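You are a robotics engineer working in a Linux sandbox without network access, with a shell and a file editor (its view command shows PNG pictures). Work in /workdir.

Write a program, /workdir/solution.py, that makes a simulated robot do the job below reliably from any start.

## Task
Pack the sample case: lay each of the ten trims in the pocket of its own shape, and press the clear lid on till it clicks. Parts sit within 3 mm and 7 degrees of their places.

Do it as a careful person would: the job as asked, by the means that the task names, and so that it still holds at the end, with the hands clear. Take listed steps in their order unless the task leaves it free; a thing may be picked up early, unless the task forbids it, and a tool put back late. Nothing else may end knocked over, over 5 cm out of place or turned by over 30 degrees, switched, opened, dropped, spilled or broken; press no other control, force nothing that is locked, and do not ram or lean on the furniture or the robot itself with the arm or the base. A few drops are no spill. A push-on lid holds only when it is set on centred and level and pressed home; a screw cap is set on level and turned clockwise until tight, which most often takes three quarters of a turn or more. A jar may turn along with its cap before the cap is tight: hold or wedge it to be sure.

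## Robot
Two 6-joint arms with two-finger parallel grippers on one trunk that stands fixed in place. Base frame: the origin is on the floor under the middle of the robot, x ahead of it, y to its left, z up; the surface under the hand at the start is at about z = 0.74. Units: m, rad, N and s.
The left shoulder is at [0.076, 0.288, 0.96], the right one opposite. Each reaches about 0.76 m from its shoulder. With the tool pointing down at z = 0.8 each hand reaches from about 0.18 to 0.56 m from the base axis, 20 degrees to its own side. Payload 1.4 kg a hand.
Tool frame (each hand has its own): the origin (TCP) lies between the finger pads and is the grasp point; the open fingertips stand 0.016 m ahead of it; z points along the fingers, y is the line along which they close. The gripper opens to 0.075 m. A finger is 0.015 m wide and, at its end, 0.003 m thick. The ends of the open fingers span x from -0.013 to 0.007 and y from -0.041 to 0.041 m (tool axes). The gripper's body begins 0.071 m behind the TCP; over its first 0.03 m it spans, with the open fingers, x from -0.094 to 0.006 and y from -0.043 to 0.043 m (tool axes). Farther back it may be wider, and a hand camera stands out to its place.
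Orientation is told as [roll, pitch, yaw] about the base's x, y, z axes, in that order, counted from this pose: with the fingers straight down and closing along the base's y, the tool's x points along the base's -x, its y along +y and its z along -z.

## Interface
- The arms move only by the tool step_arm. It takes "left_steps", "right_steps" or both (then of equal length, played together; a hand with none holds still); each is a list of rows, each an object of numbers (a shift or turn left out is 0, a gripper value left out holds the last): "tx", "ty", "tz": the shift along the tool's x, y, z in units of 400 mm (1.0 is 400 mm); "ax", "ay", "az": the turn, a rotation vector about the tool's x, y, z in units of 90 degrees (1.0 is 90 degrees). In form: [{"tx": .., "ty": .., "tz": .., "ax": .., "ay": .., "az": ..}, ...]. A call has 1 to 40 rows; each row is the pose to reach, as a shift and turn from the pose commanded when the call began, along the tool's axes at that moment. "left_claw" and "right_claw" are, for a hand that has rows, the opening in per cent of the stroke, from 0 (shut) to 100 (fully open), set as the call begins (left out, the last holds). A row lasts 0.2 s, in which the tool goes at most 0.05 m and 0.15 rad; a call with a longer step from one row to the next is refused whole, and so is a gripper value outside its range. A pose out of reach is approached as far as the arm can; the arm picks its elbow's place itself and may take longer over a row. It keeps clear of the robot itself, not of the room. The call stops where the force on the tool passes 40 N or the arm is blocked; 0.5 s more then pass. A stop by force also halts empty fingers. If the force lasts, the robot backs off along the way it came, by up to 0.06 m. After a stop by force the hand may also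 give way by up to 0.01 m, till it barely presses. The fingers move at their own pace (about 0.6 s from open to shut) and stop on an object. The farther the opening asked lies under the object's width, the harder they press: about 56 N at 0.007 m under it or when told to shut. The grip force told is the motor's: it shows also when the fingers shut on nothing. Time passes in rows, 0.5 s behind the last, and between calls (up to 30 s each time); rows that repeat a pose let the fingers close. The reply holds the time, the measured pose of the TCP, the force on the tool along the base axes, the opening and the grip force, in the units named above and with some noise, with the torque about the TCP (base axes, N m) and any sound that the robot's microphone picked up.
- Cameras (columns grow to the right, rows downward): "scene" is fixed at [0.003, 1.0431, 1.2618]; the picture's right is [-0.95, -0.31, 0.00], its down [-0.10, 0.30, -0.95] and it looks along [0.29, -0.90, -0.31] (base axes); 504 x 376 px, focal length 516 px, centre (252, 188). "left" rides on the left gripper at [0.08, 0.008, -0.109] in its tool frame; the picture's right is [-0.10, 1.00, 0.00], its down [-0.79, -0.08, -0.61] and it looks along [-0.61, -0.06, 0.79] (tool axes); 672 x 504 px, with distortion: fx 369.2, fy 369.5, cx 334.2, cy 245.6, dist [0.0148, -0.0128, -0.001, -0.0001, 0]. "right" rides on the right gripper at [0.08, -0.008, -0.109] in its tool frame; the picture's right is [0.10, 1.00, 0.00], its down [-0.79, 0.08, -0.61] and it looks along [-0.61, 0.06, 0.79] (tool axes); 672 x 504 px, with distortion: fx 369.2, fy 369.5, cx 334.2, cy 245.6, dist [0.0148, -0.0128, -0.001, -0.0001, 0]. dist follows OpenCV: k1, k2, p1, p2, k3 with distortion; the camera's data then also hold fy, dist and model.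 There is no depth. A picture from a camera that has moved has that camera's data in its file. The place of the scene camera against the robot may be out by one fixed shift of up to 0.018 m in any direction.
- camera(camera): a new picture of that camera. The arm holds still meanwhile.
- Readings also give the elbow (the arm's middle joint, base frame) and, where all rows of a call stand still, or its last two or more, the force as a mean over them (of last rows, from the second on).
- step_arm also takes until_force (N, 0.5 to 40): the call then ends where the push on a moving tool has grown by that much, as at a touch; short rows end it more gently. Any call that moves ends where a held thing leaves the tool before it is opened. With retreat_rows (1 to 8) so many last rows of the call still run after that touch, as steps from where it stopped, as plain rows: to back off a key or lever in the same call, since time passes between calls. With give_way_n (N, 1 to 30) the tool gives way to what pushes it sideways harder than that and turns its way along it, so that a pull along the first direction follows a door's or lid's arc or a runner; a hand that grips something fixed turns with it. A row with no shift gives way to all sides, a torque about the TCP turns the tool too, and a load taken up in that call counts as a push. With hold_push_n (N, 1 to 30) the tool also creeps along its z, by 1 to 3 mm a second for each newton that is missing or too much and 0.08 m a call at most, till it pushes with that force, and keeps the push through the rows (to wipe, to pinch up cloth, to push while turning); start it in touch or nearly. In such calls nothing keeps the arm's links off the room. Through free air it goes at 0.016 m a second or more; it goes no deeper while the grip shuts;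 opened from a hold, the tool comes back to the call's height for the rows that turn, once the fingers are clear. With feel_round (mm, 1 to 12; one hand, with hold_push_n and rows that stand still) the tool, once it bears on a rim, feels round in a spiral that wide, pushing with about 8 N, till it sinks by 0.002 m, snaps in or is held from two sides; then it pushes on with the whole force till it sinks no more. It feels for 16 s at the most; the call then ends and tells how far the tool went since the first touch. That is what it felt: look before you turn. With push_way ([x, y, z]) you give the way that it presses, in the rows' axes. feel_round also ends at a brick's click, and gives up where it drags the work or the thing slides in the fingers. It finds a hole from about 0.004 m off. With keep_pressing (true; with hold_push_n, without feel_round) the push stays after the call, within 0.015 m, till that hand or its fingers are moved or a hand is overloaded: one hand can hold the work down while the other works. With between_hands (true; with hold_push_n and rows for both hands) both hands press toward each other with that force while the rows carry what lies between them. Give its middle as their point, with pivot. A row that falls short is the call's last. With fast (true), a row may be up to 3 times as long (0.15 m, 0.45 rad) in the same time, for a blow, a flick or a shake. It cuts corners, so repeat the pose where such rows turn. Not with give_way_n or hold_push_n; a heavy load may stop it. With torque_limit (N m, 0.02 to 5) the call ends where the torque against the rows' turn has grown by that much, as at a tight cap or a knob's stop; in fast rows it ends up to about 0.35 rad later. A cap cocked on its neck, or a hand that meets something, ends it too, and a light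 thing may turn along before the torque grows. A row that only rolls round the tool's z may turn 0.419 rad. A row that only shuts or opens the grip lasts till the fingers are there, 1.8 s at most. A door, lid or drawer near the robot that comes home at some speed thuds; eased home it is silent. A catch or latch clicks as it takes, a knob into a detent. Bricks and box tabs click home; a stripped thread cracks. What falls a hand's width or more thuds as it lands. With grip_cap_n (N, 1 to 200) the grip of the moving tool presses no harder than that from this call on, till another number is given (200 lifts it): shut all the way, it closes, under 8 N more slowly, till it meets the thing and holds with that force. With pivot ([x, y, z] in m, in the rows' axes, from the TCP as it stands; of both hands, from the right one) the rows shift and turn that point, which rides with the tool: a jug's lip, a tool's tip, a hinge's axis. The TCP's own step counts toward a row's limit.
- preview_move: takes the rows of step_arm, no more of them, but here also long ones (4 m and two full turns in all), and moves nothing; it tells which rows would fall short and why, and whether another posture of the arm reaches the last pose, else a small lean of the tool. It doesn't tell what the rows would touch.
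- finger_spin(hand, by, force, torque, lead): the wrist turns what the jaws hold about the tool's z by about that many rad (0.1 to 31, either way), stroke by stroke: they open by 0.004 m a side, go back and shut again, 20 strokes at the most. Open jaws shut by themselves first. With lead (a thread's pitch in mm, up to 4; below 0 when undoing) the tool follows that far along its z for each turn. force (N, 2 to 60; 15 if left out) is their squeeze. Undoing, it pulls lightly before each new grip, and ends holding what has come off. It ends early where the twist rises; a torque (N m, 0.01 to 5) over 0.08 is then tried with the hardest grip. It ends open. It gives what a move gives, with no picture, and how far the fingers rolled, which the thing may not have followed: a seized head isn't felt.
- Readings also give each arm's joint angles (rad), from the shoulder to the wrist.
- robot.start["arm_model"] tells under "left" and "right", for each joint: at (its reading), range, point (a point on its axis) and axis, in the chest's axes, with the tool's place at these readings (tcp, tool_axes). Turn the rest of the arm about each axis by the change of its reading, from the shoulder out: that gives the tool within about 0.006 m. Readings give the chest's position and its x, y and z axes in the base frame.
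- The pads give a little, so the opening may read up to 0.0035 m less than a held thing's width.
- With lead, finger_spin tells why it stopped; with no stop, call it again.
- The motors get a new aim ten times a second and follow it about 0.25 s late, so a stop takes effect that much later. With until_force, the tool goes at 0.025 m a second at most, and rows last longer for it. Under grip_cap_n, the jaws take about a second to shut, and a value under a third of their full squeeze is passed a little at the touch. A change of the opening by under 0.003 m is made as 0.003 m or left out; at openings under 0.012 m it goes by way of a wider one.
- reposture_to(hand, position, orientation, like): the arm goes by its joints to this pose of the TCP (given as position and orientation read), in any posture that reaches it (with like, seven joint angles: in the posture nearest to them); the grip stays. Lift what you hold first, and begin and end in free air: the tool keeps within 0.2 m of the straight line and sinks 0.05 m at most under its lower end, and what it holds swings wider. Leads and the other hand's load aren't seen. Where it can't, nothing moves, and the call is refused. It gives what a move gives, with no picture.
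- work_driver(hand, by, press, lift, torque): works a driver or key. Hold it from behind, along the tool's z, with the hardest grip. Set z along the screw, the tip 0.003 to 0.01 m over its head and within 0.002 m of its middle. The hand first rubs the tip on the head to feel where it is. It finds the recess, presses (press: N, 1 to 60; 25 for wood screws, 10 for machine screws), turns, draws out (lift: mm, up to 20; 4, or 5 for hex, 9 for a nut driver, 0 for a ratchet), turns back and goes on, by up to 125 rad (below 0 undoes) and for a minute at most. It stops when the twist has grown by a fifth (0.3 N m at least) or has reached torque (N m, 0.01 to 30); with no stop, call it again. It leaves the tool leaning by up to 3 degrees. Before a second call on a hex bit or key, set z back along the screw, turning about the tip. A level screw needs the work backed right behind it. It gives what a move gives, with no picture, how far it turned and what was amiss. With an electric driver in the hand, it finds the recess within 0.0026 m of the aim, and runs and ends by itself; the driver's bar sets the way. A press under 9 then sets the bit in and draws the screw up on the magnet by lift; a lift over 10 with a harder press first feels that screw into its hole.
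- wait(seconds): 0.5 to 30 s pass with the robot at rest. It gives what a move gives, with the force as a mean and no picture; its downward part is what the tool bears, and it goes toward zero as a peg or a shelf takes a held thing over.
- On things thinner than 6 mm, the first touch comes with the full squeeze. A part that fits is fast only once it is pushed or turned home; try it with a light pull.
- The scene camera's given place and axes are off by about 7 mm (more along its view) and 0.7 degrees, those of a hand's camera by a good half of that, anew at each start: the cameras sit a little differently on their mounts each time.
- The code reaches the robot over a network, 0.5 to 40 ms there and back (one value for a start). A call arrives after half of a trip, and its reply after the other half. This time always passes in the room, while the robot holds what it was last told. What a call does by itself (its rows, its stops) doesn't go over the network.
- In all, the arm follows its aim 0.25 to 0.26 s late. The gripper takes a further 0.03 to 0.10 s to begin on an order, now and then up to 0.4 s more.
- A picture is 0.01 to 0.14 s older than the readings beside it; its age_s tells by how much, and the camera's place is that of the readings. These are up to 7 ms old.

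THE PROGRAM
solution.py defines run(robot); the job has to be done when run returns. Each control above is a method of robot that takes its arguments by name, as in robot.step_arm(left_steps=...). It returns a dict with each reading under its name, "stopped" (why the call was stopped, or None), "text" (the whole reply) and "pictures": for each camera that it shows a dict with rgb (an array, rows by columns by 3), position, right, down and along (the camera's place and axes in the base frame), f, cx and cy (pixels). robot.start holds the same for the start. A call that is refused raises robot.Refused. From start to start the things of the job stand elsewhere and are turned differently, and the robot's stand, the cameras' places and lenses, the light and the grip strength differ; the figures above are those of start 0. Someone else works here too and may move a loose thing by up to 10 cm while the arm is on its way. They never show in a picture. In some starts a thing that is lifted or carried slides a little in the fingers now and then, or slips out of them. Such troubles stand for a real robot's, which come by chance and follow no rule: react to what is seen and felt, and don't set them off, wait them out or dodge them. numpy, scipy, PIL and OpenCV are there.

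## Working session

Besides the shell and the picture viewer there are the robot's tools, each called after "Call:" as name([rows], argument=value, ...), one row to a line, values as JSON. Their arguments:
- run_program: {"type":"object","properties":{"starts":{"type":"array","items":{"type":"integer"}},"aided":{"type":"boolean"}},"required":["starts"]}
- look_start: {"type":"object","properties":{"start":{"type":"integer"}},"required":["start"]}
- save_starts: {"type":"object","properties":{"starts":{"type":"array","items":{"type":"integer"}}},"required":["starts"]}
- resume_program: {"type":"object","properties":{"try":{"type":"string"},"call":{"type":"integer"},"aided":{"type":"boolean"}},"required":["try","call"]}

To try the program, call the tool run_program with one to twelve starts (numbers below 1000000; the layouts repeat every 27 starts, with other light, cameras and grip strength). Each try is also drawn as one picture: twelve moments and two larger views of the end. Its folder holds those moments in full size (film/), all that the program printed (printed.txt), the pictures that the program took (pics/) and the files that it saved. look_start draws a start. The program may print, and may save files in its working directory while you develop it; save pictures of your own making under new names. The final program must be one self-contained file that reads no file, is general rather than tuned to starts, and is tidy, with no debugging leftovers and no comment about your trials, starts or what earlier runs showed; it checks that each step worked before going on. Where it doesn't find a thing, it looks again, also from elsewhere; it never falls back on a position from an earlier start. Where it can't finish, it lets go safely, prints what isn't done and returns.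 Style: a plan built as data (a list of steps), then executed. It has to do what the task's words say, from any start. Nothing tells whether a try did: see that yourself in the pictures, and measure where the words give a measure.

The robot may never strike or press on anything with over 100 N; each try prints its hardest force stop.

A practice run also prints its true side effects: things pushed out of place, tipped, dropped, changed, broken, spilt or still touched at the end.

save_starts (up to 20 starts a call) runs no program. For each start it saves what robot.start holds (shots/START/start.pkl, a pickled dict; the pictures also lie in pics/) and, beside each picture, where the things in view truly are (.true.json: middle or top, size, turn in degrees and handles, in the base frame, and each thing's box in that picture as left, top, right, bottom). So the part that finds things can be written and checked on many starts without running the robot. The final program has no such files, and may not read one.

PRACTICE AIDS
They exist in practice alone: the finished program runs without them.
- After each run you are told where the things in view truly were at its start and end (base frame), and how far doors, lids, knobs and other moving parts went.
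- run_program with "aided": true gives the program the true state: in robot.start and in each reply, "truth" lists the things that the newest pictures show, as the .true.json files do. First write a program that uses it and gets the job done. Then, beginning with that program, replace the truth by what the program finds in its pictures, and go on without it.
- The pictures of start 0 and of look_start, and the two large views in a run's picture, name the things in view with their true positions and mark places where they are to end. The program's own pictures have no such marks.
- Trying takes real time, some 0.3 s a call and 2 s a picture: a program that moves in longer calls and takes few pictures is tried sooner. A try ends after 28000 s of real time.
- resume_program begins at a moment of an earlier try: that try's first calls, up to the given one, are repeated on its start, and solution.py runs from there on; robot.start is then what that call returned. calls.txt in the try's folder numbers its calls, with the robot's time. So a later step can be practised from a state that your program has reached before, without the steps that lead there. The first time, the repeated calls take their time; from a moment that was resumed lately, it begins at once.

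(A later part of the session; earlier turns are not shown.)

```bash
cd /workdir && cat src/job.py
```

```text
# -------------------------------------------------------------------- the job

# Where the left hand looks from to survey the table: x, y, yaw and lean; the right hand mirrors it.
SURVEY = [(0.24, 0.40, 0.0, 0.0), (0.36, 0.38, 0.0, 0.05), (0.47, 0.36, 0.0, 0.2), (0.46, 0.28, 0.1, 0.45),
          (0.50, 0.10, 0.0, 0.45), (0.44, 0.10, 0.0, 0.15), (0.32, 0.10, 0.0, 0.0), (0.22, 0.08, 0.0, 0.0)]
# How far a thing is expected to be from where it was thought: along and about its x, y and z.
LYING, ASKEW = (0.004, 0.004, 0.001, 0.01, 0.01, 0.15), (0.004, 0.004, 0.003, 0.12, 0.12, 0.15)
HELD, CASE_NEAR = (0.002, 0.001, 0.001, 0.02, 0.03, 0.03), (0.004, 0.004, 0.0015, 0.006, 0.006, 0.02)
NO_LOAD = np.zeros((0, 3))


class Changed(Setback):
    """A thing is not where it was, through no fault of the move."""


class Stuck(Setback):
    """There is no way on for now."""


def viewpoint(target, yaw, lean, distance):
    """The tool pose from which the hand's camera sees a point well clear of the fingers."""
    R = tool_pose(0, 0, 0, yaw, lean)
    return shift(*(target - apply(R, np.array([0.08, 0, -0.109]) + distance * np.array([-0.39, 0, 0.92])))) @ R


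def nearest_turn(part, found, place):
    """Of the poses that leave a part looking the same, the one most like a given one."""
    if len(part.shape.turns) > 2:
        return found @ pose(rz(yaw_of(inv(found) @ place)))
    return min((found @ pose(rz(math.radians(turn))) for turn in part.shape.turns), key=lambda T: apart(T, place, 1.0))


def off_seat(part, found):
    """Shift and turn of a part, given in the case's frame, from its seat."""
    return untwist(inv(nearest_turn(part, part.seats[0], found)) @ found)


def is_seated(part, found):
    off = off_seat(part, found)
    return np.hypot(*off[:2]) < 0.0028 and off[2] < 0.002 and np.hypot(*off[3:5]) < 0.07 and abs(off[5]) < 0.11


def parallax(views, point):
    """The widest angle, about, between the lines of sight of some pictures to a point."""
    sights = [(view.camera[:3, 3] - point) / np.linalg.norm(view.camera[:3, 3] - point) for view in views]
    return max((np.linalg.norm(a - b) for a, b in itertools.combinations(sights, 2)), default=0.0)


def in_frame(view, frame):
    """A copy of a view with its camera's pose given in another frame."""
    view = copy.copy(view)
    view.camera = inv(frame) @ view.camera
    return view


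class Job:
    def __init__(self, robot):
        self.arms = {side: Arm(robot, side) for side in SIDE}
        self.bench = Bench()
        self.busy = set(self.arms.values())
        self.last_seen = {}
        self.failed = {part: [] for part in TRIMS + [LID]}
        self.alarms = set()
        self.case_lost = False

    # ---- moving about

    def heights(self):
        terrain = Terrain(self.bench) if self.bench.corners else None

        def heights(P):
            plinth = (PLINTH[1] - TABLE + 0.005) * (P[:, 0] < PLINTH[0] + 0.025)
            return np.maximum(terrain.heights(P)[:, 3] if terrain else 0.11, plinth)

        return heights

    def park(self, arms):
        for arm in self.busy & set(arms):
            travel(arm, PARK * (SIDE[arm.side], 1, 1, 1, 1, 1), self.heights(), rest=0)
            self.busy.discard(arm)
            arm.synced = False

    def go(self, arm, q, load=NO_LOAD, opening=None):
        self.park(self.busy - {arm})
        self.busy.add(arm)
        if not arm.synced and arm.tool[2, 3] > TABLE + 0.07:
            arm.sync()
        travel(arm, q, self.heights(), load, opening)
        if not arm.synced:
            arm.sync()

    def back_off(self):
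        """Lets go of whatever is still held and lifts the hands clear."""
        for arm in self.busy:
            if arm.holding:
                arm.play([arm.aimed_joints], arm.width + 0.009)
            rise = TABLE + 0.09 - arm.tool[2, 3]
            if rise > 0:
                lift(arm, rise)

    def viewpoints(self, arm, target, count, distances):
        """Postures, as unlike each other as can be, from which an arm's camera sees a point."""
        heights, options = self.heights(), []
        for turn, lean, distance in itertools.product(np.linspace(-1.7, 1.7, 7), (-0.15, 0.15, 0.45), distances):
            tool = viewpoint(target, bearing(arm, target) + turn, lean, distance)
            q, P = can_reach(arm, tool, FULL_OPEN, 0.15), apply(tool, hand_surface(FULL_OPEN))
            if q is not None and np.all(P[:, 2] > TABLE + heights(P) + 0.015):
                options.append(q)
        chosen = [arm.joints]
        for _ in range(min(count, len(options))):
            chosen.append(max(options, key=lambda q: min(np.linalg.norm((q - c) * (2, 2, 2, 1, 1.5, 0.7)) for c in chosen)))
        return sorted(chosen[1:], key=lambda q: q[5])

    def views_from(self, arm, postures):
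        """Pictures from those of the postures that the arm gets to."""
        for q in postures:
            try:
                self.go(arm, q, opening=FULL_OPEN)
            except Setback as setback:
                dbg('NO VIEW', setback)
                self.back_off()
                continue
            yield arm.look()

    def views_of(self, target, count, distances=(0.25, 0.32)):
        """Pictures of a point, from the nearer arm first."""
        for arm in sorted(self.arms.values(), key=lambda arm: -SIDE[arm.side] * target[1]):
            yield from self.views_from(arm, self.viewpoints(arm, target, count, distances))

    def sweep(self, arm):
        """Pictures of an arm's side of the table."""
        sign = SIDE[arm.side]
        return self.views_from(arm, [inverse(arm.side, tool_pose(x, y * sign, 0.92, yaw * sign, lean))
                                     for x, y, yaw, lean in SURVEY])

    # ---- looking

    def survey(self):
        """Looks over the table with each hand, and learns the arms' errors from the pictures of the case."""
        calibration, views, showing = Calibration(self.arms), {}, {}

        def shows_case(view, centre, half):
            fit = search_case(view, centre, half, {})
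            if fit.share > 0.75 and fit.count > 450:
                calibration.add_case(view, fit.place)
                return True
            return False

        for arm in self.arms.values():
            views[arm] = list(self.sweep(arm))
            if not views[arm]:
                raise Setback("an arm does not move")
            arm.eye = fit_fingers(views[arm], arm.mount, arm.width)[0]
            showing[arm] = [view for view in views[arm] if shows_case(arm.place_view(view), (0.38, 0.04), (0.22, 0.3))]
        if not calibration.places:
            raise Setback("the case was not seen")
        for arm in reversed(self.arms.values()):
            for view in self.views_from(arm, self.viewpoints(arm, calibration.case[:3, 3], 5, (0.25, 0.32))):
                views[arm].append(view)
                if shows_case(view, calibration.case[:2, 3], (0.12, 0.12)):
                    showing[arm].append(view)
        if min(map(len, showing.values())) < 3:
            raise Setback("the case was not seen often enough")
        points = grid((0, 0, 0), (0.12, 0.06), 0.002).reshape(-1, 3)
        points = apply(calibration.case, points[CASE.bright.depth(points) > 2])
        for arm in self.arms.values():
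            arm.white = median_tint(map(arm.place_view, showing[arm][-4:]), points)
        dbg('calibrated', len(calibration.sightings), round(calibration.solve()), len(calibration.places), [np.round(a.errors * 1e3) for a in self.arms.values()])
        self.bench.case = calibration.case
        views = [arm.place_view(view) for arm in views for view in views[arm]]
        self.find(TRIMS + [LID], views)
        self.bench.carve(views)
        self.bench.corners = self.bench.blocks()
        keep('bench', relief=self.bench.relief, case=self.bench.case, loose={p.name: T for p, T in self.bench.loose.items()}, arms={s: (a.errors, a.eye, a.white) for s, a in self.arms.items()})

    def leeway(self, part, place):
        """How freely a part at a place may be fitted: on the case it need not lie flat."""
        return ASKEW if self.bench.on_case(apply(place, part.rim)) and place[2, 3] > TABLE + 0.003 else LYING

    def tops(self, view, part):
        """Where the part's top would be for each patch of its colour, on the table, the case or the lid."""
        bench, eye, tops = self.bench, view.camera[:3, 3], []
        for spot in colour_spots(view, part, 4):
            on_case, on_lid = (toward(eye, spot[None], TABLE + level + part.height)[0] for level in (0.019, LID.TOP))
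            if bench.on_case(on_case, 0.06 if part is LID else 0.005):
                tops.append((on_case, ASKEW))
            if part is not LID and LID in bench.loose and np.all(
                    np.abs(apply(inv(bench.loose[LID]), on_lid)[:2]) < LID.PLATE.max(0) / 1000):
                tops.append((on_lid, LYING))
            if not bench.on_case(spot):
                tops.append((spot, LYING))
        return tops

    def find(self, parts, views):
        """Searches pictures for parts. The surest sightings are taken first, and no two may share a place."""
        sightings = []
        for part, view in itertools.product(parts, views):
            for top, sigma in self.tops(view, part):
                fit = search_part(view, part, top, sigma)
                score = fit.score * min(1.0, fit.cover / (0.5 if part is LID else 0.85))
                if score > 0.76:
                    distance = np.linalg.norm((fit.place - view.camera)[:3, 3])
                    sightings.append((score - 0.3 * distance - 0.06 * (sigma is ASKEW), part, fit.place))
        found = set()
        for score, part, place in sorted(sightings, key=lambda sighting: -sighting[0]):
            others = [other for thing, other in self.bench.places().items() if LID not in (thing, part) and thing is not part]
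            if part not in found and all(np.linalg.norm((place - other)[:3, 3] * (1, 1, 1.5)) > 0.012 for other in others):
                found.add(part)
                self.bench.loose[part] = place
                dbg('found', part.name, score, place[:3, 3], round(math.degrees(yaw_of(place))), tilt_of(place))
        return found

    def lose(self, part, place):
        self.bench.loose.pop(part, None)
        self.bench.packed.pop(part, None)
        self.last_seen[part] = place[:3, 3]

    def locate(self, part):
        """Looks for a part where it was last, then in the case, then all over the table."""
        spots = [self.last_seen.pop(part)] if part in self.last_seen else []
        near = [itertools.islice(self.views_of(spot, 3), 3) for spot in spots + [self.bench.case[:3, 3]]]
        for view in itertools.chain(*near, *map(self.sweep, self.arms.values())):
            if self.find([part], [view]):
                self.make_sure(part)
                if part in self.bench.places():
                    return
        self.last_seen.pop(part, None)
        raise Stuck(f"the {part.name} was not found")

    def make_sure(self, part):
        """One picture does not tell how a trim lies on the case, so it is looked at from more sides."""
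        if part is not LID and part in self.bench.loose and self.leeway(part, self.bench.loose[part]) is ASKEW:
            self.examine([part])

    def locate_case(self):
        for view in itertools.chain(self.views_of(self.bench.case[:3, 3], 3), *map(self.sweep, self.arms.values())):
            with contextlib.suppress(Changed):
                return self.refit_case(view)
        raise Stuck("the case was not found")

    def refit_case(self, view, held=()):
        """The case's pose as this picture shows it; it is searched for if it is not where it was."""
        bench = self.bench
        view = masked(view, [*held, *((part, place) for part, place in bench.loose.items() if part is not LID)])
        fit = fit_case(view, bench.case, bench.packed, CASE_NEAR)
        dbg('  case', round(fit.share, 2), fit.count, np.round(untwist(inv(bench.case) @ fit.place) * 1e3, 1))
        if fit.share < 0.55 or fit.count < 90:
            fit = search_case(view, bench.case[:2, 3], (0.13, 0.13), bench.packed)
            dbg('  case searched', round(fit.share, 2), fit.count, np.round(untwist(inv(bench.case) @ fit.place) * 1e3, 1))
            if fit.share < 0.7 or fit.count < 150:
                self.case_lost = True
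                raise Changed("the case is not where it was")
        bench.case, self.case_lost = levelled(fit.place, TABLE + INSERT_TOP), False
        return fit.place

    def refit(self, view, part, place):
        """A loose part's pose as this picture shows it."""
        if part is not LID and in_view(view, part, place) < 0.3:
            raise Setback(f"the {part.name} is hidden")
        sigma = self.leeway(part, place)
        fit = fit_turned([view], part, place, sigma, span=0.006, feet=sigma is LYING)
        if fit.share < 0.8:
            other = search_part(view, part, apply(place, (0, 0, part.height)), sigma)
            fit = other if other.share > fit.share + 0.05 and other.count > fit.count else fit
        dbg('  refit', part.name, round(fit.share, 2), round(fit.score, 2), round(fit.cover, 2), np.round(untwist(inv(place) @ fit.place) * 1e3, 1))
        keep('refit', part=part.name, seen=inv(view.camera) @ fit.place, share=fit.share, side=view.posture.side, camera=view.camera, width=view.width)
        if fit.share < 0.6 or fit.cover < 0.25:
            self.lose(part, place)
            self.find([part], [view])
            raise Changed(f"the {part.name} is not where it was")
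        self.bench.loose[part] = nearest_turn(part, fit.place, place)
        return self.bench.loose[part]

    def watch(self, view, part):
        """Notices if something that lies near a part has been moved."""
        for other, place in list(self.bench.loose.items()):
            near = apart(place, self.bench.loose[part], 0.0) < 0.13 + other.radius
            if near and other is not part and (part, other) not in self.alarms:
                fit = fit_part([view], other, place, self.leeway(other, place), span=0.006)
                if fit.share < 0.6 and fit.cover > (0.2 if other is LID else 0.9):
                    self.alarms.add((part, other))
                    self.lose(other, place)
                    raise Changed(f"the {other.name} is not where it was")

    def refit_held(self, view, arm, part, held):
        """The held part's pose in the tool's frame as this picture shows it, and whether it has slid."""
        tool = view.camera @ inv(arm.eye)
        place = tool @ held
        fit = fit_part([view], part, place, HELD, turn=yaw_of(inv(held)))
        dbg('  held', round(fit.share, 2), round(fit.score, 2), round(fit.cover, 2), np.round(untwist(inv(place) @ fit.place) * 1e3, 1))
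        slid = fit.share < 0.7 or apart(nearest_turn(part, fit.place, place), place, part.radius / 2) > 0.0025
        if slid:
            fits = [fit_part([view], part, fit.place, ASKEW, span=0.006),
                    search_part(view, part, apply(place, (0, 0, part.height)), ASKEW)]
            other = max(fits, key=lambda other: other.share + 0.05 * (other is fits[0]))
            slid = other.share > fit.share + 0.05
            fit = other if slid else fit
            dbg('  held again', slid, round(other.share, 2), round(other.cover, 2), np.round(untwist(inv(place) @ other.place) * 1e3, 1))
        keep('held', part=part.name, seen=inv(view.camera) @ fit.place, share=fit.share, side=view.posture.side, camera=view.camera, width=view.width, prior=held)
        if fit.share < 0.5:
            raise Setback(f"the {part.name} is not as it should be in the hand")
        return nearest_turn(part, inv(tool) @ fit.place, held), slid

    def judge(self, part, views, guess):
        """Notes how a trim lies, from pictures and a guess that are given in the case's frame."""
        fit = fit_turned(views, part, guess, ASKEW, feet=False)
        dbg('  seated', part.name, len(views), round(fit.share, 2), round(fit.cover, 2), np.round(off_seat(part, fit.place) * 1e3, 1), is_seated(part, fit.place))
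        keep('seated', part=part.name, seen=inv(views[0].camera) @ fit.place, share=fit.share, side=views[0].posture.side, camera=self.bench.case @ views[0].camera, width=views[0].width, case=self.bench.case, off=off_seat(part, fit.place), views=len(views))
        self.lose(part, self.bench.case @ guess)
        if fit.share > 0.6 and is_seated(part, fit.place):
            self.bench.packed[part] = levelled(fit.place, -POCKET_DEPTH)
        elif fit.share > 0.6:
            self.bench.loose[part] = self.bench.case @ fit.place

    def examine(self, parts):
        """Looks at trims on the case till each has been seen from well apart, and notes how they lie."""
        bench = self.bench
        guesses = {part: inv(bench.case) @ bench.places()[part] for part in parts}
        showing = {part: [] for part in parts}
        middle = apply(bench.case, np.mean([guess[:3, 3] for guess in guesses.values()], 0))
        for view in self.views_of(middle, 4, (0.19, 0.24)):
            with contextlib.suppress(Changed):
                view = in_frame(view, self.refit_case(view))
                for part in parts:
                    if in_view(view, part, guesses[part]) > 0.95:
                        showing[part].append(view)
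            if all(parallax(showing[part], guesses[part][:3, 3]) > 0.45 for part in parts):
                break
        for part in parts:
            if showing[part]:
                self.judge(part, showing[part], guesses[part])
            elif self.case_lost:
                raise Changed("the case is not where it was")

    # ---- handling

    def approach(self, part, hold, opening):
        """Brings the hand just over a part, looking on the way; gives the landing and the part's place."""
        arm, place = hold.arm, self.bench.loose[part]
        landing = Landing(arm, place @ hold.tool, part.CLEAR)
        hover = shift(z=0.01 + part.height - apply(hold.tool, hand_surface(opening)[:2 * len(FINGER_SURFACE)])[:, 2].min())

        def look():
            view = arm.look()
            seen = self.refit(view, part, place)
            if apart(seen, place, part.radius) > 0.012:
                raise Changed(f"the {part.name} has moved")
            self.watch(view, part)
            return seen

        tool = place @ hold.tool
        back = UP - tool[:3, 2]
        above = can_reach(arm, shift(*0.075 * back / np.linalg.norm(back)) @ tool, opening)
        self.go(arm, raised(arm, landing.joints(tool), 0.075) if above is None else above, opening=opening)
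        place = look()
        for _ in range(3):
            if np.linalg.norm(landing.go(hover @ place @ hold.tool)) < 0.005:
                return landing, look()
        raise Setback(f"the hand does not get over the {part.name}")

    def drag(self, part, move):
        arm, way = move.hold.arm, (move.place - self.bench.loose[part])[:3, 3]
        landing, place = self.approach(part, move.hold, 0.04)
        arm.play([arm.aimed_joints], 0.0)
        landing.go(place @ move.hold.tool)
        self.lose(part, move.place)
        landing.pull(place @ move.hold.tool, way, 0.0 if part is LID else 3.5)
        arm.play([arm.aimed_joints] * 2, FULL_OPEN)
        if not self.find([part], [arm.look()]):
            self.locate(part)
        dbg('  dragged', (self.bench.loose[part] - place)[:3, 3] if part in self.bench.loose else None, way)
        if (self.bench.places()[part] - place)[:3, 3] @ way < 0.3 * way @ way:
            raise Setback(f"the {part.name} did not follow the fingertips")

    def take(self, part, hold):
        """Grips a part and lifts it a little; gives its pose in the tool's frame."""
        arm, grip = hold.arm, hold.grip
        landing, place = self.approach(part, hold, grip.opening)
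        for slack in (1.0, 1.2, 1.5, 2.0):
            miss = landing.go(place @ hold.tool)
            if abs(miss[2]) < 0.0011 * slack and np.linalg.norm(miss) < 0.0025 * slack:
                break
        else:
            raise Setback(f"the hand does not get down to the {part.name}")
        held = inv(arm.tool) @ place
        held[1, 3] -= apply(held, grip.middle)[1]
        held = held @ hold.tool @ inv(hold.settled)
        self.lose(part, place)
        arm.play([arm.aimed_joints], 0.0)
        dbg('  gripped', arm.width, grip.width, arm.reply[arm.side + '_grasp_force'])
        if not -(0.0065 if grip.firm else 0.012) < arm.width - grip.width < 0.005:
            arm.play([arm.aimed_joints], grip.opening)
            raise Setback(f"the {part.name} was not gripped")
        lift(arm, 0.03)
        return held

    def over(self, part, arm, held, target):
        """Carries a part to above a place; gives the landing."""
        tool = target @ inv(held)
        landing = Landing(arm, tool, part.CLEAR)
        self.go(arm, raised(arm, landing.joints(tool), 0.04 + part.CLEAR), apply(held, part.rim))
        return landing

    def let_go(self, arm):
        """Opens the fingers and lifts them off; gives a picture from there."""
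        arm.play([arm.aimed_joints], arm.width + 0.009)
        lift(arm, 0.045)
        return arm.look()

    def set_down(self, part, hold, held, place):
        """Lays the held part on the table."""
        arm = hold.arm
        landing = self.over(part, arm, held, place)
        with contextlib.suppress(Setback):
            held = self.refit_held(arm.look(), arm, part, held)[0]
        tool = place @ inv(held)
        if pose_cost(arm, shift(z=0.002) @ tool, arm.width, Terrain(self.bench)) == math.inf or arm.solve(tool) is None:
            tool = place @ hold.settled
            tool = shift(z=max(0.0, place[2, 3] - apply(tool @ held, part.rim)[:, 2].min())) @ tool
        landing.go(shift(z=0.012) @ tool)
        landing.go(shift(z=-0.001) @ tool, learn=False)
        self.lose(part, place)
        self.refit(self.let_go(arm), part, levelled(tool @ held, place[2, 3]))

    def seat(self, part, arm, gripped, seat):
        """Lowers the held part into its seat, till a picture shows that it is in; gives the landing."""
        def sight(low=False):
            nonlocal gripped, target
            view, case = arm.look(), self.bench.case
            held, slid = self.refit_held(view, arm, part, gripped)
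            gripped, place = held if slid else gripped, view.camera @ inv(arm.eye) @ held
            if not (low and part is LID):
                target = self.refit_case(view, [(part, place)]) @ seat
            if apart(self.bench.case, case, 0.1) > 0.015:
                raise Changed("the case has moved")
            tool = target @ inv(held)
            if pose_cost(arm, shift(z=0.005) @ tool, arm.width, Terrain(self.bench)) == math.inf:
                raise Setback(f"the {part.name} cannot be seated as it is held")
            return tool, inv(target) @ place, apply(inv(held), hand_surface(arm.width))[:, 2].min()

        target = self.bench.case @ seat
        landing = self.over(part, arm, gripped, target)
        tool, off, tips = sight()
        nudge = np.zeros(3)
        for attempt in range(6):
            landing.go(shift(z=part.CLEAR) @ tool)
            tool, off, tips = sight()
            depth = 0.001 if part is LID else max(POCKET_DEPTH - tips, 0.0) - 0.0005
            landing.go(shift(*nudge + depth * UP) @ tool, learn=False)
            tool, off, tips = sight(low=True)
            slack = CASE.pockets.depth(apply(seat @ off, part.rim)).min() / 1000
            dbg('  over seat', np.round(untwist(off) * 1e3, 1), 'tips', round(tips * 1e3, 1), 'slack', float(slack * 1e3))
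            keep('over', part=part.name, off=off, tips=tips, slack=slack)
            if part is LID:
                if off[2, 3] < 0.005 and np.hypot(*off[:2, 3]) < 0.003:
                    return landing
            elif off[2, 3] < 0.003 and slack > -0.001 or slack > 0.0003 and (off[2, 3] < depth + 0.003 or attempt > 1):
                return landing
            aside = (self.bench.case @ seat)[:3, :2] @ off[:2, 3]
            nudge = np.clip(nudge - 0.6 * aside, -0.0025, 0.0025)
        raise Setback(f"the {part.name} does not go into its seat")

    def deliver(self, part, move, held):
        arm, bench = move.hold.arm, self.bench
        arm.clicked = False
        landing = self.seat(part, arm, held, move.seat)
        if part is LID:
            landing.press(34)
        bench.packed[part] = move.seat
        view = self.let_go(arm)
        if part is LID:
            if not arm.clicked:
                self.lose(LID, bench.case)
                raise Setback("the lid did not click")
            return
        self.judge(part, [in_frame(view, self.refit_case(view))], move.seat)

    def carry_out(self, part, move):
        """Makes one move. Where it fails, what is still held is laid on the table."""
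        hold, origin = move.hold, self.bench.loose[part]
        dbg('MOVE', part.name, hold.arm.side, round(math.degrees(hold.lean)), 'drag' if hold.grip is None else (round(math.degrees(hold.grip.turn)), 'firm' if hold.grip.firm else 'loose', 'relay' if move.seat is None else 'direct'), move.cost)
        held = None
        try:
            if hold.grip is None:
                self.drag(part, move)
                return
            held = self.take(part, hold)
            if move.seat is None:
                self.set_down(part, hold, held, move.place)
            else:
                self.deliver(part, move, held)
        except Setback as setback:
            dbg('SETBACK', setback)
            if not isinstance(setback, Changed):
                self.failed[part].append(hold)
            if held is not None and hold.arm.holding:
                back = self.planner(part).put_back(hold, hold.arm.tool @ held)
                self.set_down(part, hold, held, back.place if back else origin)
            elif part not in self.bench.places():
                self.last_seen[part] = hold.arm.tool[:3, 3] * (1, 1, 0) + TABLE * UP
            raise

    # ---- the steps

    def planner(self, part):
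        return Planner(self.bench, self.arms.values(), part, self.failed[part])

    def pack(self, part):
        """Brings a part into its seat, by as many moves as that takes."""
        bench = self.bench
        for _ in range(12):
            if self.case_lost:
                self.locate_case()
            for other in [other for other in self.last_seen if other not in bench.places() and other is not part]:
                with contextlib.suppress(Stuck):
                    self.locate(other)
            self.make_sure(part)
            if part not in bench.places():
                self.locate(part)
            if part in bench.packed:
                return
            move = self.planner(part).next_move(bench.loose[part])
            if move is None:
                raise Stuck(f"the {part.name} cannot be reached")
            self.carry_out(part, move)
        if part not in bench.packed:
            raise Stuck(f"the {part.name} took too many moves")

    def make_room(self):
        """Moves the lid aside if it lies in the way to the trims that are left."""
        bench = self.bench
        left = [place for part, place in bench.loose.items() if part is not LID]
        if left and LID in bench.loose:
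            move = self.planner(LID).make_room(bench.loose[LID], left)
            if move:
                self.carry_out(LID, move)

    def inspect(self):
        """Looks at all the packed trims once more, unless the lid may lie over them."""
        bench = self.bench
        if bench.packed and not (LID in self.last_seen and LID not in bench.loose
                                 or LID in bench.loose and self.leeway(LID, bench.loose[LID]) is ASKEW):
            self.examine(list(bench.packed))

    def close(self):
        if any(trim not in self.bench.packed for trim in TRIMS):
            raise Stuck("not every trim is in its pocket")
        self.pack(LID)


# ------------------------------------------------------------------- the plan


@dataclass
class Step:
    title: str
    action: object      # does the step, or raises a Setback
    tries: int = 4


def make_plan(job, first):
    """The steps that are still to do, as far as they can be told from what is known."""
    bench = job.bench
    if not bench.corners:
        return [Step("survey the table", job.survey, 2)]
    left = [trim for trim in TRIMS if trim not in bench.packed]
    left.sort(key=lambda trim: reach_to(bench.loose[trim]) if trim in bench.loose else 0.0)
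    return ([] if first else [Step("move the lid out of the way", job.make_room)]) + [
        *(Step(f"lay the {trim.name} in its pocket", functools.partial(job.pack, trim)) for trim in left),
        Step("check the pockets", job.inspect), Step("press the lid on", job.close, 1)]


def execute(job, plan):
    for step in plan:
        for _ in range(step.tries):
            try:
                step.action()
                break
            except Setback as setback:
                print(f"{step.title}: {setback}")
                dbg('FAILED', step.title, setback)
                with contextlib.suppress(Setback):
                    job.back_off()
                if isinstance(setback, Stuck):
                    break


def run(robot):
    job = Job(robot)
    for round_ in range(10):
        execute(job, make_plan(job, round_ < 2))
        if LID in job.bench.packed:
            break
    with contextlib.suppress(Setback):
        job.park(job.arms.values())
    undone = [part.name for part in TRIMS + [LID] if part not in job.bench.packed]
    print("not done: " + ", ".join(undone) if undone else "the case is packed and closed")
```

```bash
cd /workdir && cat src/arm.py src/motion.py src/bench.py
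```

```text
# ---------------------------------------------------------------------- arms

# How far friction leaves each joint behind its command, and its link behind its motor.
BAND = np.array([0.0085, 0.024, 0.020, 0.019, 0.014, 0.016])
PLAY = np.array([0.0035, 0.0017, 0.0, 0.001, 0.002, 0.0015])
STIFFNESS = np.array([80.0, 80.0, 80.0, 10.0, 10.0, 10.0])
# An arm's errors: six joint offsets, the sag of three joints per N m, and its base's shift and tilt.
ERROR_MEAN = np.r_[np.zeros(6), 0.0008, 0.0009, 0.0087, np.zeros(4), -0.013]
ERROR_SIGMA = np.r_[0.01, 0.012, 0.012, 0.06, 0.04, 0.06, 0.0004, 0.0006, 0.002, 0.02, 0.01, 0.004, 0.007, 0.007]
ROW_SHIFT, ROW_TURN, MOST_ROWS, CALL_TURN, JOINT_MARGIN = 0.035, 0.12, 40, 2.4, 0.05


class Setback(Exception):
    """Something did not go as planned; the step looks again and goes on from there."""


def loads(side, q):
    """Torque of the arm's own weight about each joint."""
    tool, points, axes = chain(side, q)
    centres = np.array([*(points[1:4] + points[2:5]) / 2, points[4], apply(tool, (-0.04, 0, -0.1))])
    masses = np.triu(np.ones((6, 5)), -1) * (1.2, 1.0, 0.45, 0.4, 0.8)
    arms = masses @ centres - masses.sum(1, keepdims=True) * points
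    return 9.81 * (arms[:, 0] * axes[:, 1] - arms[:, 1] * axes[:, 0])


def jacobian(side, q):
    tool, points, axes = chain(side, q)
    return np.c_[np.cross(axes, tool[:3, 3] - points), axes].T


@dataclass
class Posture:
    """What the motors tell of an arm."""
    side: str
    joints: np.ndarray
    lag: np.ndarray
    tool: np.ndarray


def joint_error(side, q, errors):
    J = jacobian(side, q)
    drift = J.T @ np.linalg.solve(J @ J.T + 1e-4 * np.eye(6), np.r_[errors[9:12], 0, 0, 0])
    return errors[:6] + np.r_[0, errors[6:9], 0, 0] * loads(side, q) + drift


def base_error(side, errors):
    base = shift(BASE_X, BASE_Y * SIDE[side], SHOULDER_Z)
    return base @ twist(np.r_[0, 0, 0, errors[12:], 0]) @ inv(base)


def true_tool(posture, errors):
    side, q = posture.side, posture.joints
    links = q + joint_error(side, q, errors) - PLAY * np.tanh(posture.lag / 0.005)
    return base_error(side, errors) @ forward(side, links) @ inv(forward(side, q)) @ posture.tool


def error_slopes(posture, tool):
    """How the tool's true shift and turn change with each of the arm's errors."""
    side, q = posture.side, posture.joints
    J = jacobian(side, q)
    lever = tool[:3, 3] - (BASE_X, BASE_Y * SIDE[side], SHOULDER_Z)
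    tilts = np.c_[np.cross(np.eye(3)[:2], lever), np.eye(3)[:2]].T
    return np.c_[J, (J * loads(side, q))[:, 1:4], np.eye(6)[:, :3], tilts]


class Arm:
    def __init__(self, robot, side):
        self.robot, self.side = robot, side
        self.reply = robot.start
        self.aim = read_pose(robot.start, side)
        self.aimed_joints = self.joints
        self.mount = inv(self.aim) @ camera_pose(robot.start["pictures"][side])
        self.eye = self.mount
        self.errors = ERROR_MEAN.copy()
        self.white = None
        self.lags = np.array([-BAND, BAND])     # as learned, for a joint going down and going up
        self.synced = self.clicked = False

    @property
    def joints(self):
        q = joints_from_reading(self.side, self.reply[self.side + "_joint angles"])
        miss = self.reply[self.side + "_position"] - forward(self.side, q)[:3, 3]
        J = jacobian(self.side, q)[:3]
        return q + J.T @ np.linalg.solve(J @ J.T + 0.01 * np.eye(3), miss)

    @property
    def width(self):
        return self.reply[self.side + "_width"]

    @property
    def holding(self):
        return self.width > 0.004 and self.reply[self.side + "_grasp_force"] > 10

    @property
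    def posture(self):
        q = self.joints
        return Posture(self.side, q, self.aimed_joints - q, forward(self.side, q))

    @property
    def tool(self):
        return true_tool(self.posture, self.errors)

    def tool_at(self, q):
        return base_error(self.side, self.errors) @ forward(self.side, q + joint_error(self.side, q, self.errors))

    def links(self, tool):
        """The true joint angles for a true pose, or None; a quick test of reach."""
        links = inverse(self.side, inv(base_error(self.side, self.errors)) @ tool, JOINT_MARGIN)
        return links if links is not None and links[2] + FORE_ANGLE > LEAST_BEND else None

    def solve(self, tool, margin=JOINT_MARGIN):
        """The joint readings that put the tool at a true pose, or None."""
        links = inverse(self.side, inv(base_error(self.side, self.errors)) @ tool, margin / 2)
        if links is None:
            return None
        q = links - self.errors[:6]
        for _ in range(40):
            miss = links - q - joint_error(self.side, q, self.errors)
            q = q + miss * min(1.0, 0.3 + 0.5 * abs(q[2] + FORE_ANGLE))
            if np.abs(miss).max() < 2e-4:
                within = np.all(q > JOINT_LOW + margin) and np.all(q < JOINT_HIGH - margin)
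                return q if within and q[2] + FORE_ANGLE > LEAST_BEND else None
        return None

    def play(self, path, opening=None, **options):
        """Commands the joint postures of a path, one a row, with more rows where a step is too long."""
        postures, q = [], self.aimed_joints
        for goal in path:
            reach = np.linalg.norm(jacobian(self.side, (q + goal) / 2).reshape(2, 3, 6) @ (goal - q), axis=1)
            rows = max(1, math.ceil(max(reach[0] / ROW_SHIFT, reach[1] / ROW_TURN, np.abs(goal - q).max() / 0.2)))
            postures += [q + (goal - q) * (i + 1) / rows for i in range(rows)]
            q = goal
        if opening is not None:
            options[self.side + "_claw"] = float(np.clip(100 * opening / FULL_OPEN, 0, 100))
        while postures:
            turns = [np.linalg.norm(untwist(inv(self.aim) @ forward(self.side, q))[3:]) for q in postures[:MOST_ROWS]]
            rows = next((i for i, turn in enumerate(turns) if turn > CALL_TURN), MOST_ROWS)
            self.send(postures[:rows], options)
            postures = postures[rows:]

    def send(self, postures, options):
        units = np.repeat((0.4, math.pi / 2), 3)
        steps = [untwist(inv(self.aim) @ forward(self.side, q)) / units for q in postures]
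        rows = [dict(zip(("tx", "ty", "tz", "ax", "ay", "az"), step.tolist())) for step in steps]
        if "fall short" in self.robot.preview_move(**{self.side + "_steps": rows})["text"]:
            raise Setback("the way is out of reach")
        self.reply = self.robot.step_arm(**{self.side + "_steps": rows}, **options)
        self.clicked |= any(sound in str(self.reply.get("heard")) for sound in ("snap", "click"))
        if self.reply.get("heard"): dbg('HEARD', self.reply["heard"])
        self.aimed_joints, self.aim = postures[-1], forward(self.side, postures[-1])
        if self.reply["stopped"] or "out of reach" in self.reply["text"]:
            self.aimed_joints, self.aim, self.synced = self.joints, read_pose(self.reply, self.side), False
            raise Setback(self.reply["stopped"] or "the arm fell short")

    def sync(self):
        """Rows count from the commanded pose, which is unknown at the start and after a stop; this sets it anew."""
        side, reply, joints = self.side, self.reply, self.joints
        with contextlib.suppress(self.robot.Refused):
            self.reply = self.robot.reposture_to(hand=side, position=list(reply[side + "_position"]),
                                                 orientation=list(reply[side + "_orientation"]),
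                                                 like=list(reply[side + "_joint angles"]))
            self.aimed_joints, self.aim, self.synced = joints, read_pose(reply, side), not self.reply["stopped"]
        dbg('  sync', self.synced, np.round(self.posture.lag * 1e3))

    def look(self):
        picture = self.robot.camera(camera=self.side)["pictures"][self.side]
        view = View(picture)
        view.posture, view.width = self.posture, self.width
        view.posture.tool = camera_pose(picture) @ inv(self.mount)
        return self.place_view(view)

    def place_view(self, view):
        """Gives a picture the camera's pose, colour balance and blind area as they are known by now."""
        view.camera, view.white = true_tool(view.posture, self.errors) @ self.eye, self.white
        view.clear[:] = 1
        hide_hand(view, self.eye, view.width)
        return view

# --------------------------------------------------------------------- motion

PARK = np.array([0.8, -0.1, 0.0, -0.3, 0.0, 0.0])


def within_range(q):
    return np.clip(q, JOINT_LOW + 0.005, JOINT_HIGH - 0.005)


def raised(arm, q, rise):
    """A posture with the hand higher: straight up where that is in reach, else turned about the shoulder."""
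    straight = arm.solve(shift(z=rise) @ arm.tool_at(q)) if rise else q
    if straight is not None:
        return straight
    points = chain(arm.side, q)[1]
    turn = math.atan2(rise, np.hypot(*(points[3] - points[1])[:2]))
    return np.clip(q + turn * np.array([0, -1, 0, 1, 0, 0]), JOINT_LOW + JOINT_MARGIN, JOINT_HIGH - JOINT_MARGIN)


def lift(arm, rise):
    """Lifts the hand straight up, each joint's command leading by what friction will take."""
    q = arm.joints
    step = raised(arm, q, rise) - q
    lead = np.where(step > 0, arm.lags[1], arm.lags[0]) * np.minimum(np.abs(step) / 0.02, 1)
    arm.play([within_range(raised(arm, q, rise * part) + lead) for part in (0.25, 0.5, 1, 1)])


def travel(arm, goal, heights, load=np.zeros((0, 3)), opening=None, rest=2):
    """Goes to a posture by the joints, high enough over the heights, with a load's points in the tool's frame."""
    body = np.r_[hand_surface(max(arm.width, opening or 0)), load]
    start = arm.joints
    ends = np.array([arm.tool_at(q) for q in (start, goal)])
    steps = 2 + int(np.linalg.norm(np.diff([apply(T, body) for T in ends], axis=0), axis=2).max() / 0.025)
    line = np.linspace(start, goal, steps)
    rises, gap = [], 0.042 if len(load) else 0.03
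    for q in line:
        P = apply(arm.tool_at(q), body)
        rises.append(max(0.0, float(np.max(heights(P) + TABLE + gap - P[:, 2]))))
    path = [raised(arm, q, max(rises[max(i - 1, 0):i + 2])) for i, q in enumerate(line)]
    if max(rises[:2]) > 0.012:
        lift(arm, max(rises[:2]))
    arm.play(path + [goal] * (1 + rest), opening)


def pressing(side, q, force):
    """How far the commands must lie beyond a posture for the fingertips to exert a force."""
    tips = forward(side, q)[:3, 2] * TIP_AHEAD
    return jacobian(side, q).T @ np.r_[force, np.cross(tips, force)] / STIFFNESS


class Landing:
    """Brings the tool straight down to a pose. Friction leaves every joint behind its command, so each
    one is first set sliding the same way every time, and the lag that is left is learned and made up for.
    That run-up is not straight, so it ends at a height that clears what is round the goal."""
    RUN_UP, ROW = 0.028, 0.0028

    def __init__(self, arm, goal, clear):
        self.arm, self.clear = arm, clear
        self.way = np.where(self.joints(goal) >= self.joints(goal, 0.02), 1.0, -1.0)
        self.index = ((self.way > 0).astype(int), np.arange(6))
        self.lag, self.samples = arm.lags[self.index], 0.2

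    def joints(self, tool, rise=0.0):
        q = self.arm.solve(shift(z=rise) @ tool, 0.03)
        if q is None:
            raise Setback("a pose is out of reach")
        return q

    def go(self, goal, learn=True):
        descent = [self.joints(goal, rise) + PLAY * self.way for rise in np.linspace(self.clear, 0, 1 + round(self.clear / self.ROW))]
        middle, end = descent[0], descent[-1]
        top = middle - self.way * np.maximum(np.abs(middle - raised(self.arm, middle, 0.016)), self.RUN_UP)
        back = self.lag * (np.abs(end - middle) > 0.01)
        rows = [middle - back] * 2 + [top - self.lag] * 2
        rows += [q + self.lag for q in (*np.linspace(top, middle, 6), *descent[1:], end, end, end)]
        self.arm.play([within_range(q) for q in rows])
        if learn:
            self.samples += 1
            lag = self.way * np.clip(self.way * self.arm.posture.lag, -0.3 * BAND, 1.7 * BAND)
            self.lag = self.lag + (lag - self.lag) / min(self.samples, 2)
            self.arm.lags[self.index] += 0.3 * (self.lag - self.arm.lags[self.index])
        miss = self.arm.tool[:3, 3] - goal[:3, 3]
        keep('landing', side=self.arm.side, goal=goal, end=end, top=top, way=self.way, lag=self.arm.posture.lag, q=self.arm.joints, miss=miss, learn=learn)
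        dbg('  landed', np.round(miss * 1e3, 1), 'dq', np.round((self.arm.joints - end) * 1e3), 'lag', np.round(self.arm.posture.lag * 1e3))
        return miss

    def pull(self, start, way, force):
        """Presses down with the fingertips and draws them along a level way."""
        side, length = self.arm.side, np.linalg.norm(way)
        path = np.array([self.joints(shift(*way * s) @ start) for s in np.linspace(0, 1, 2 + int(length / 0.006))])
        lag = BAND * np.clip((path[-1] - path[0]) / 0.05, -1, 1)
        rows = [path[0] + pressing(side, path[0], -UP * force * s) for s in (0.4, 0.7, 1, 1, 1)]
        rows += [q + lag + pressing(side, q, force * (0.4 * way / length - UP)) for q in (*path, path[-1])]
        rows += [path[-1] + lag + pressing(side, path[-1], -UP * force * s) for s in (0.7, 0.35, 0)]
        self.arm.play(rows)
        lift(self.arm, 0.08)

    def press(self, most):
        """Pushes straight down, harder by steps, till a click is heard or the force is too much; then eases off."""
        arm, start, depth = self.arm, self.arm.tool, 0.0
        while depth < 0.15 and not arm.clicked and arm.reply[arm.side + "_contact_force"][2] < most:
            depth += 0.012 if arm.reply[arm.side + "_contact_force"][2] < most - 12 else 0.006
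            arm.play([self.joints(start, -depth) + self.lag] * 2)
            dbg('  press', depth, arm.reply[arm.side + "_contact_force"], arm.clicked)
        arm.play([self.joints(start, -depth * s) for s in (0.8, 0.6, 0.4, 0.2, 0, 0)])

# ------------------------------------------------------------------ the bench


def disc(radius):
    return cv2.getStructuringElement(cv2.MORPH_ELLIPSE, (2 * radius + 1,) * 2)


class Bench:
    """Where the case and the parts are, and how high everything else stands on the table."""
    CELL = 0.002
    POINTS = grid((0.45, 0, TABLE), (0.5, 0.7), CELL)
    LEVELS = (0.0, 0.006, 0.01, 0.015, 0.02, 0.027, 0.035, 0.045, 0.06, 0.08, 0.1, 0.13, 0.16, 0.2, 0.3)
    TAPE = np.array([0.05, 0.0, -0.2])
    # Wood varies most in brightness, less in how deep its colour is, and least in hue.
    GRAIN = np.array([(1, 0, 0), (0, 0.55, 0.83), (0, -0.83, 0.55)]) / (0.8, 0.2, 0.05)

    def __init__(self):
        self.case = None
        self.loose = {}         # part: its place
        self.packed = {}        # part: its place in the case's frame
        self.corners = []       # points known to be on the table
        self.relief = np.where(self.POINTS[..., 0] < 0.24, 0.06, 0.3).astype(np.float32)

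    @classmethod
    def cells(cls, P):
        return (P[..., :2] - cls.POINTS[0, 0, :2]) / cls.CELL

    def places(self):
        return {**self.loose, **{part: self.case @ seat for part, seat in self.packed.items()}}

    def blocks(self, without=()):
        """The corners of each known block in the base frame, but for the gripped blocks of some parts."""
        things = [(CASE.blocks, self.case)]
        things += [(part.blocks[:-1] if part in without else part.blocks, place) for part, place in self.places().items()]
        return [apply(place, block_corners(block)) for blocks, place in things for block in blocks]

    def covered(self, eye):
        """The cells that known things hide from a point of view."""
        mask = np.zeros(self.relief.shape, np.uint8)
        for corners in self.blocks():
            shadow = cv2.convexHull(np.round(self.cells(toward(eye, corners, TABLE))).astype(np.int32))
            cv2.fillConvexPoly(mask, shadow, 1)
        return cv2.dilate(mask, disc(3))

    def free_cells(self, view, wood):
        """The cells to which a picture shows a free way: bare table, tape, and known things."""
        tint, shown = rectified(view, self.POINTS, view.tint)
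        away, to_tape = cv2.blur(tint, (3, 3)) - view.white - wood, self.TAPE - wood
        mix = np.clip(away @ to_tape / (to_tape @ to_tape), 0, 1)[..., None]
        pale = (np.linalg.norm((away - mix * to_tape) * (0.2, 1, 1), axis=2) < 0.11) & (mix[..., 0] > 0.3)
        unlike, known = away @ self.GRAIN, self.covered(view.camera[:3, 3])
        bare = (np.linalg.norm(unlike, axis=2) < 1).astype(np.uint8)
        tape = pale & cv2.morphologyEx(bare | known, cv2.MORPH_CLOSE, disc(9))
        free = cv2.morphologyEx(bare | known | tape, cv2.MORPH_CLOSE, disc(1))
        # Through a clear thing the wood only looks a little greyer.
        veiled = (unlike[..., 1] < -0.45) & (cv2.dilate(known | tape, disc(1)) == 0)
        things = (1 - free) * shown
        for _ in range(12):
            things |= cv2.dilate(things, disc(1)) & veiled
        free = cv2.erode((1 - things) * shown, disc(1))
        regions = cv2.connectedComponents(free)[1]
        return free & np.isin(regions, regions[known > 0])

    def carve(self, views):
        """Lowers the relief to what no free ray passes through; things may widen toward their tops."""
        middle = np.all(np.abs(self.POINTS[..., :2] - self.case[:2, 3] - (0.12, 0)) < 0.22, 2)
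        wood = median_tint(views, self.POINTS[middle & (self.covered(10 * UP) == 0)][::9], white=True)
        solid = np.ones((len(self.LEVELS), *self.relief.shape), np.uint8)
        for view in views:
            eye, free = view.camera[:3, 3], self.free_cells(view, wood)
            for layer, level in zip(solid, self.LEVELS):
                scale = 1 - level / (eye[2] - TABLE)
                if scale > 0.1:
                    shrink = np.c_[np.eye(2) * scale, self.cells(eye) * (1 - scale)]
                    layer &= 1 - cv2.warpAffine(free, shrink, free.shape[::-1], flags=cv2.INTER_NEAREST)
        standing, tops = solid[0], np.zeros_like(self.relief)
        for layer, (low, high) in zip(solid, itertools.pairwise(self.LEVELS)):
            standing = standing & layer
            tops[standing > 0] = high
            standing = cv2.dilate(standing, disc(round(0.4 * (high - low) / self.CELL) * (high < 0.09)))
        self.relief = np.minimum(self.relief, tops)

    def on_case(self, P, margin=0.0):
        return bool(np.all(np.abs(apply(inv(self.case), P)[..., :2]) < CASE_BASE.max(0) / 1000 + margin, -1).any())

    def on_table(self, P):
        hull = cv2.convexHull(np.vstack(self.corners)[:, :2].astype(np.float32))
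        return cv2.pointPolygonTest(hull, (float(P[0]), float(P[1])), True) > 0.01


class Terrain:
    """Heights for planning, with a narrow and a wide margin round everything."""

    def __init__(self, bench, without=()):
        known = np.zeros_like(bench.relief)
        for corners in sorted(bench.blocks(without), key=lambda corners: corners[:, 2].max()):
            outline = cv2.convexHull(np.round(bench.cells(corners) * 16).astype(np.int32))
            cv2.fillConvexPoly(known, outline, float(corners[:, 2].max() - TABLE), shift=4)
        every = np.maximum(known, bench.relief)
        self.layers = np.dstack([cv2.dilate(known, disc(1)), cv2.dilate(bench.relief, disc(1)),
                                 cv2.dilate(every, disc(4)), cv2.dilate(every, disc(10))])

    def heights(self, P):
        """Over the table at these points: known things, unknown things, and all with 8 and 20 mm of margin."""
        u, v = np.clip(np.round(Bench.cells(P)).astype(int), 0, np.array(self.layers.shape[1::-1]) - 1).T
        return self.layers[v, u]

    def depths(self, P):
        """How deep the points reach into each of the four layers."""
        return (self.heights(P) + TABLE - P[:, 2:]).max(0)
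```

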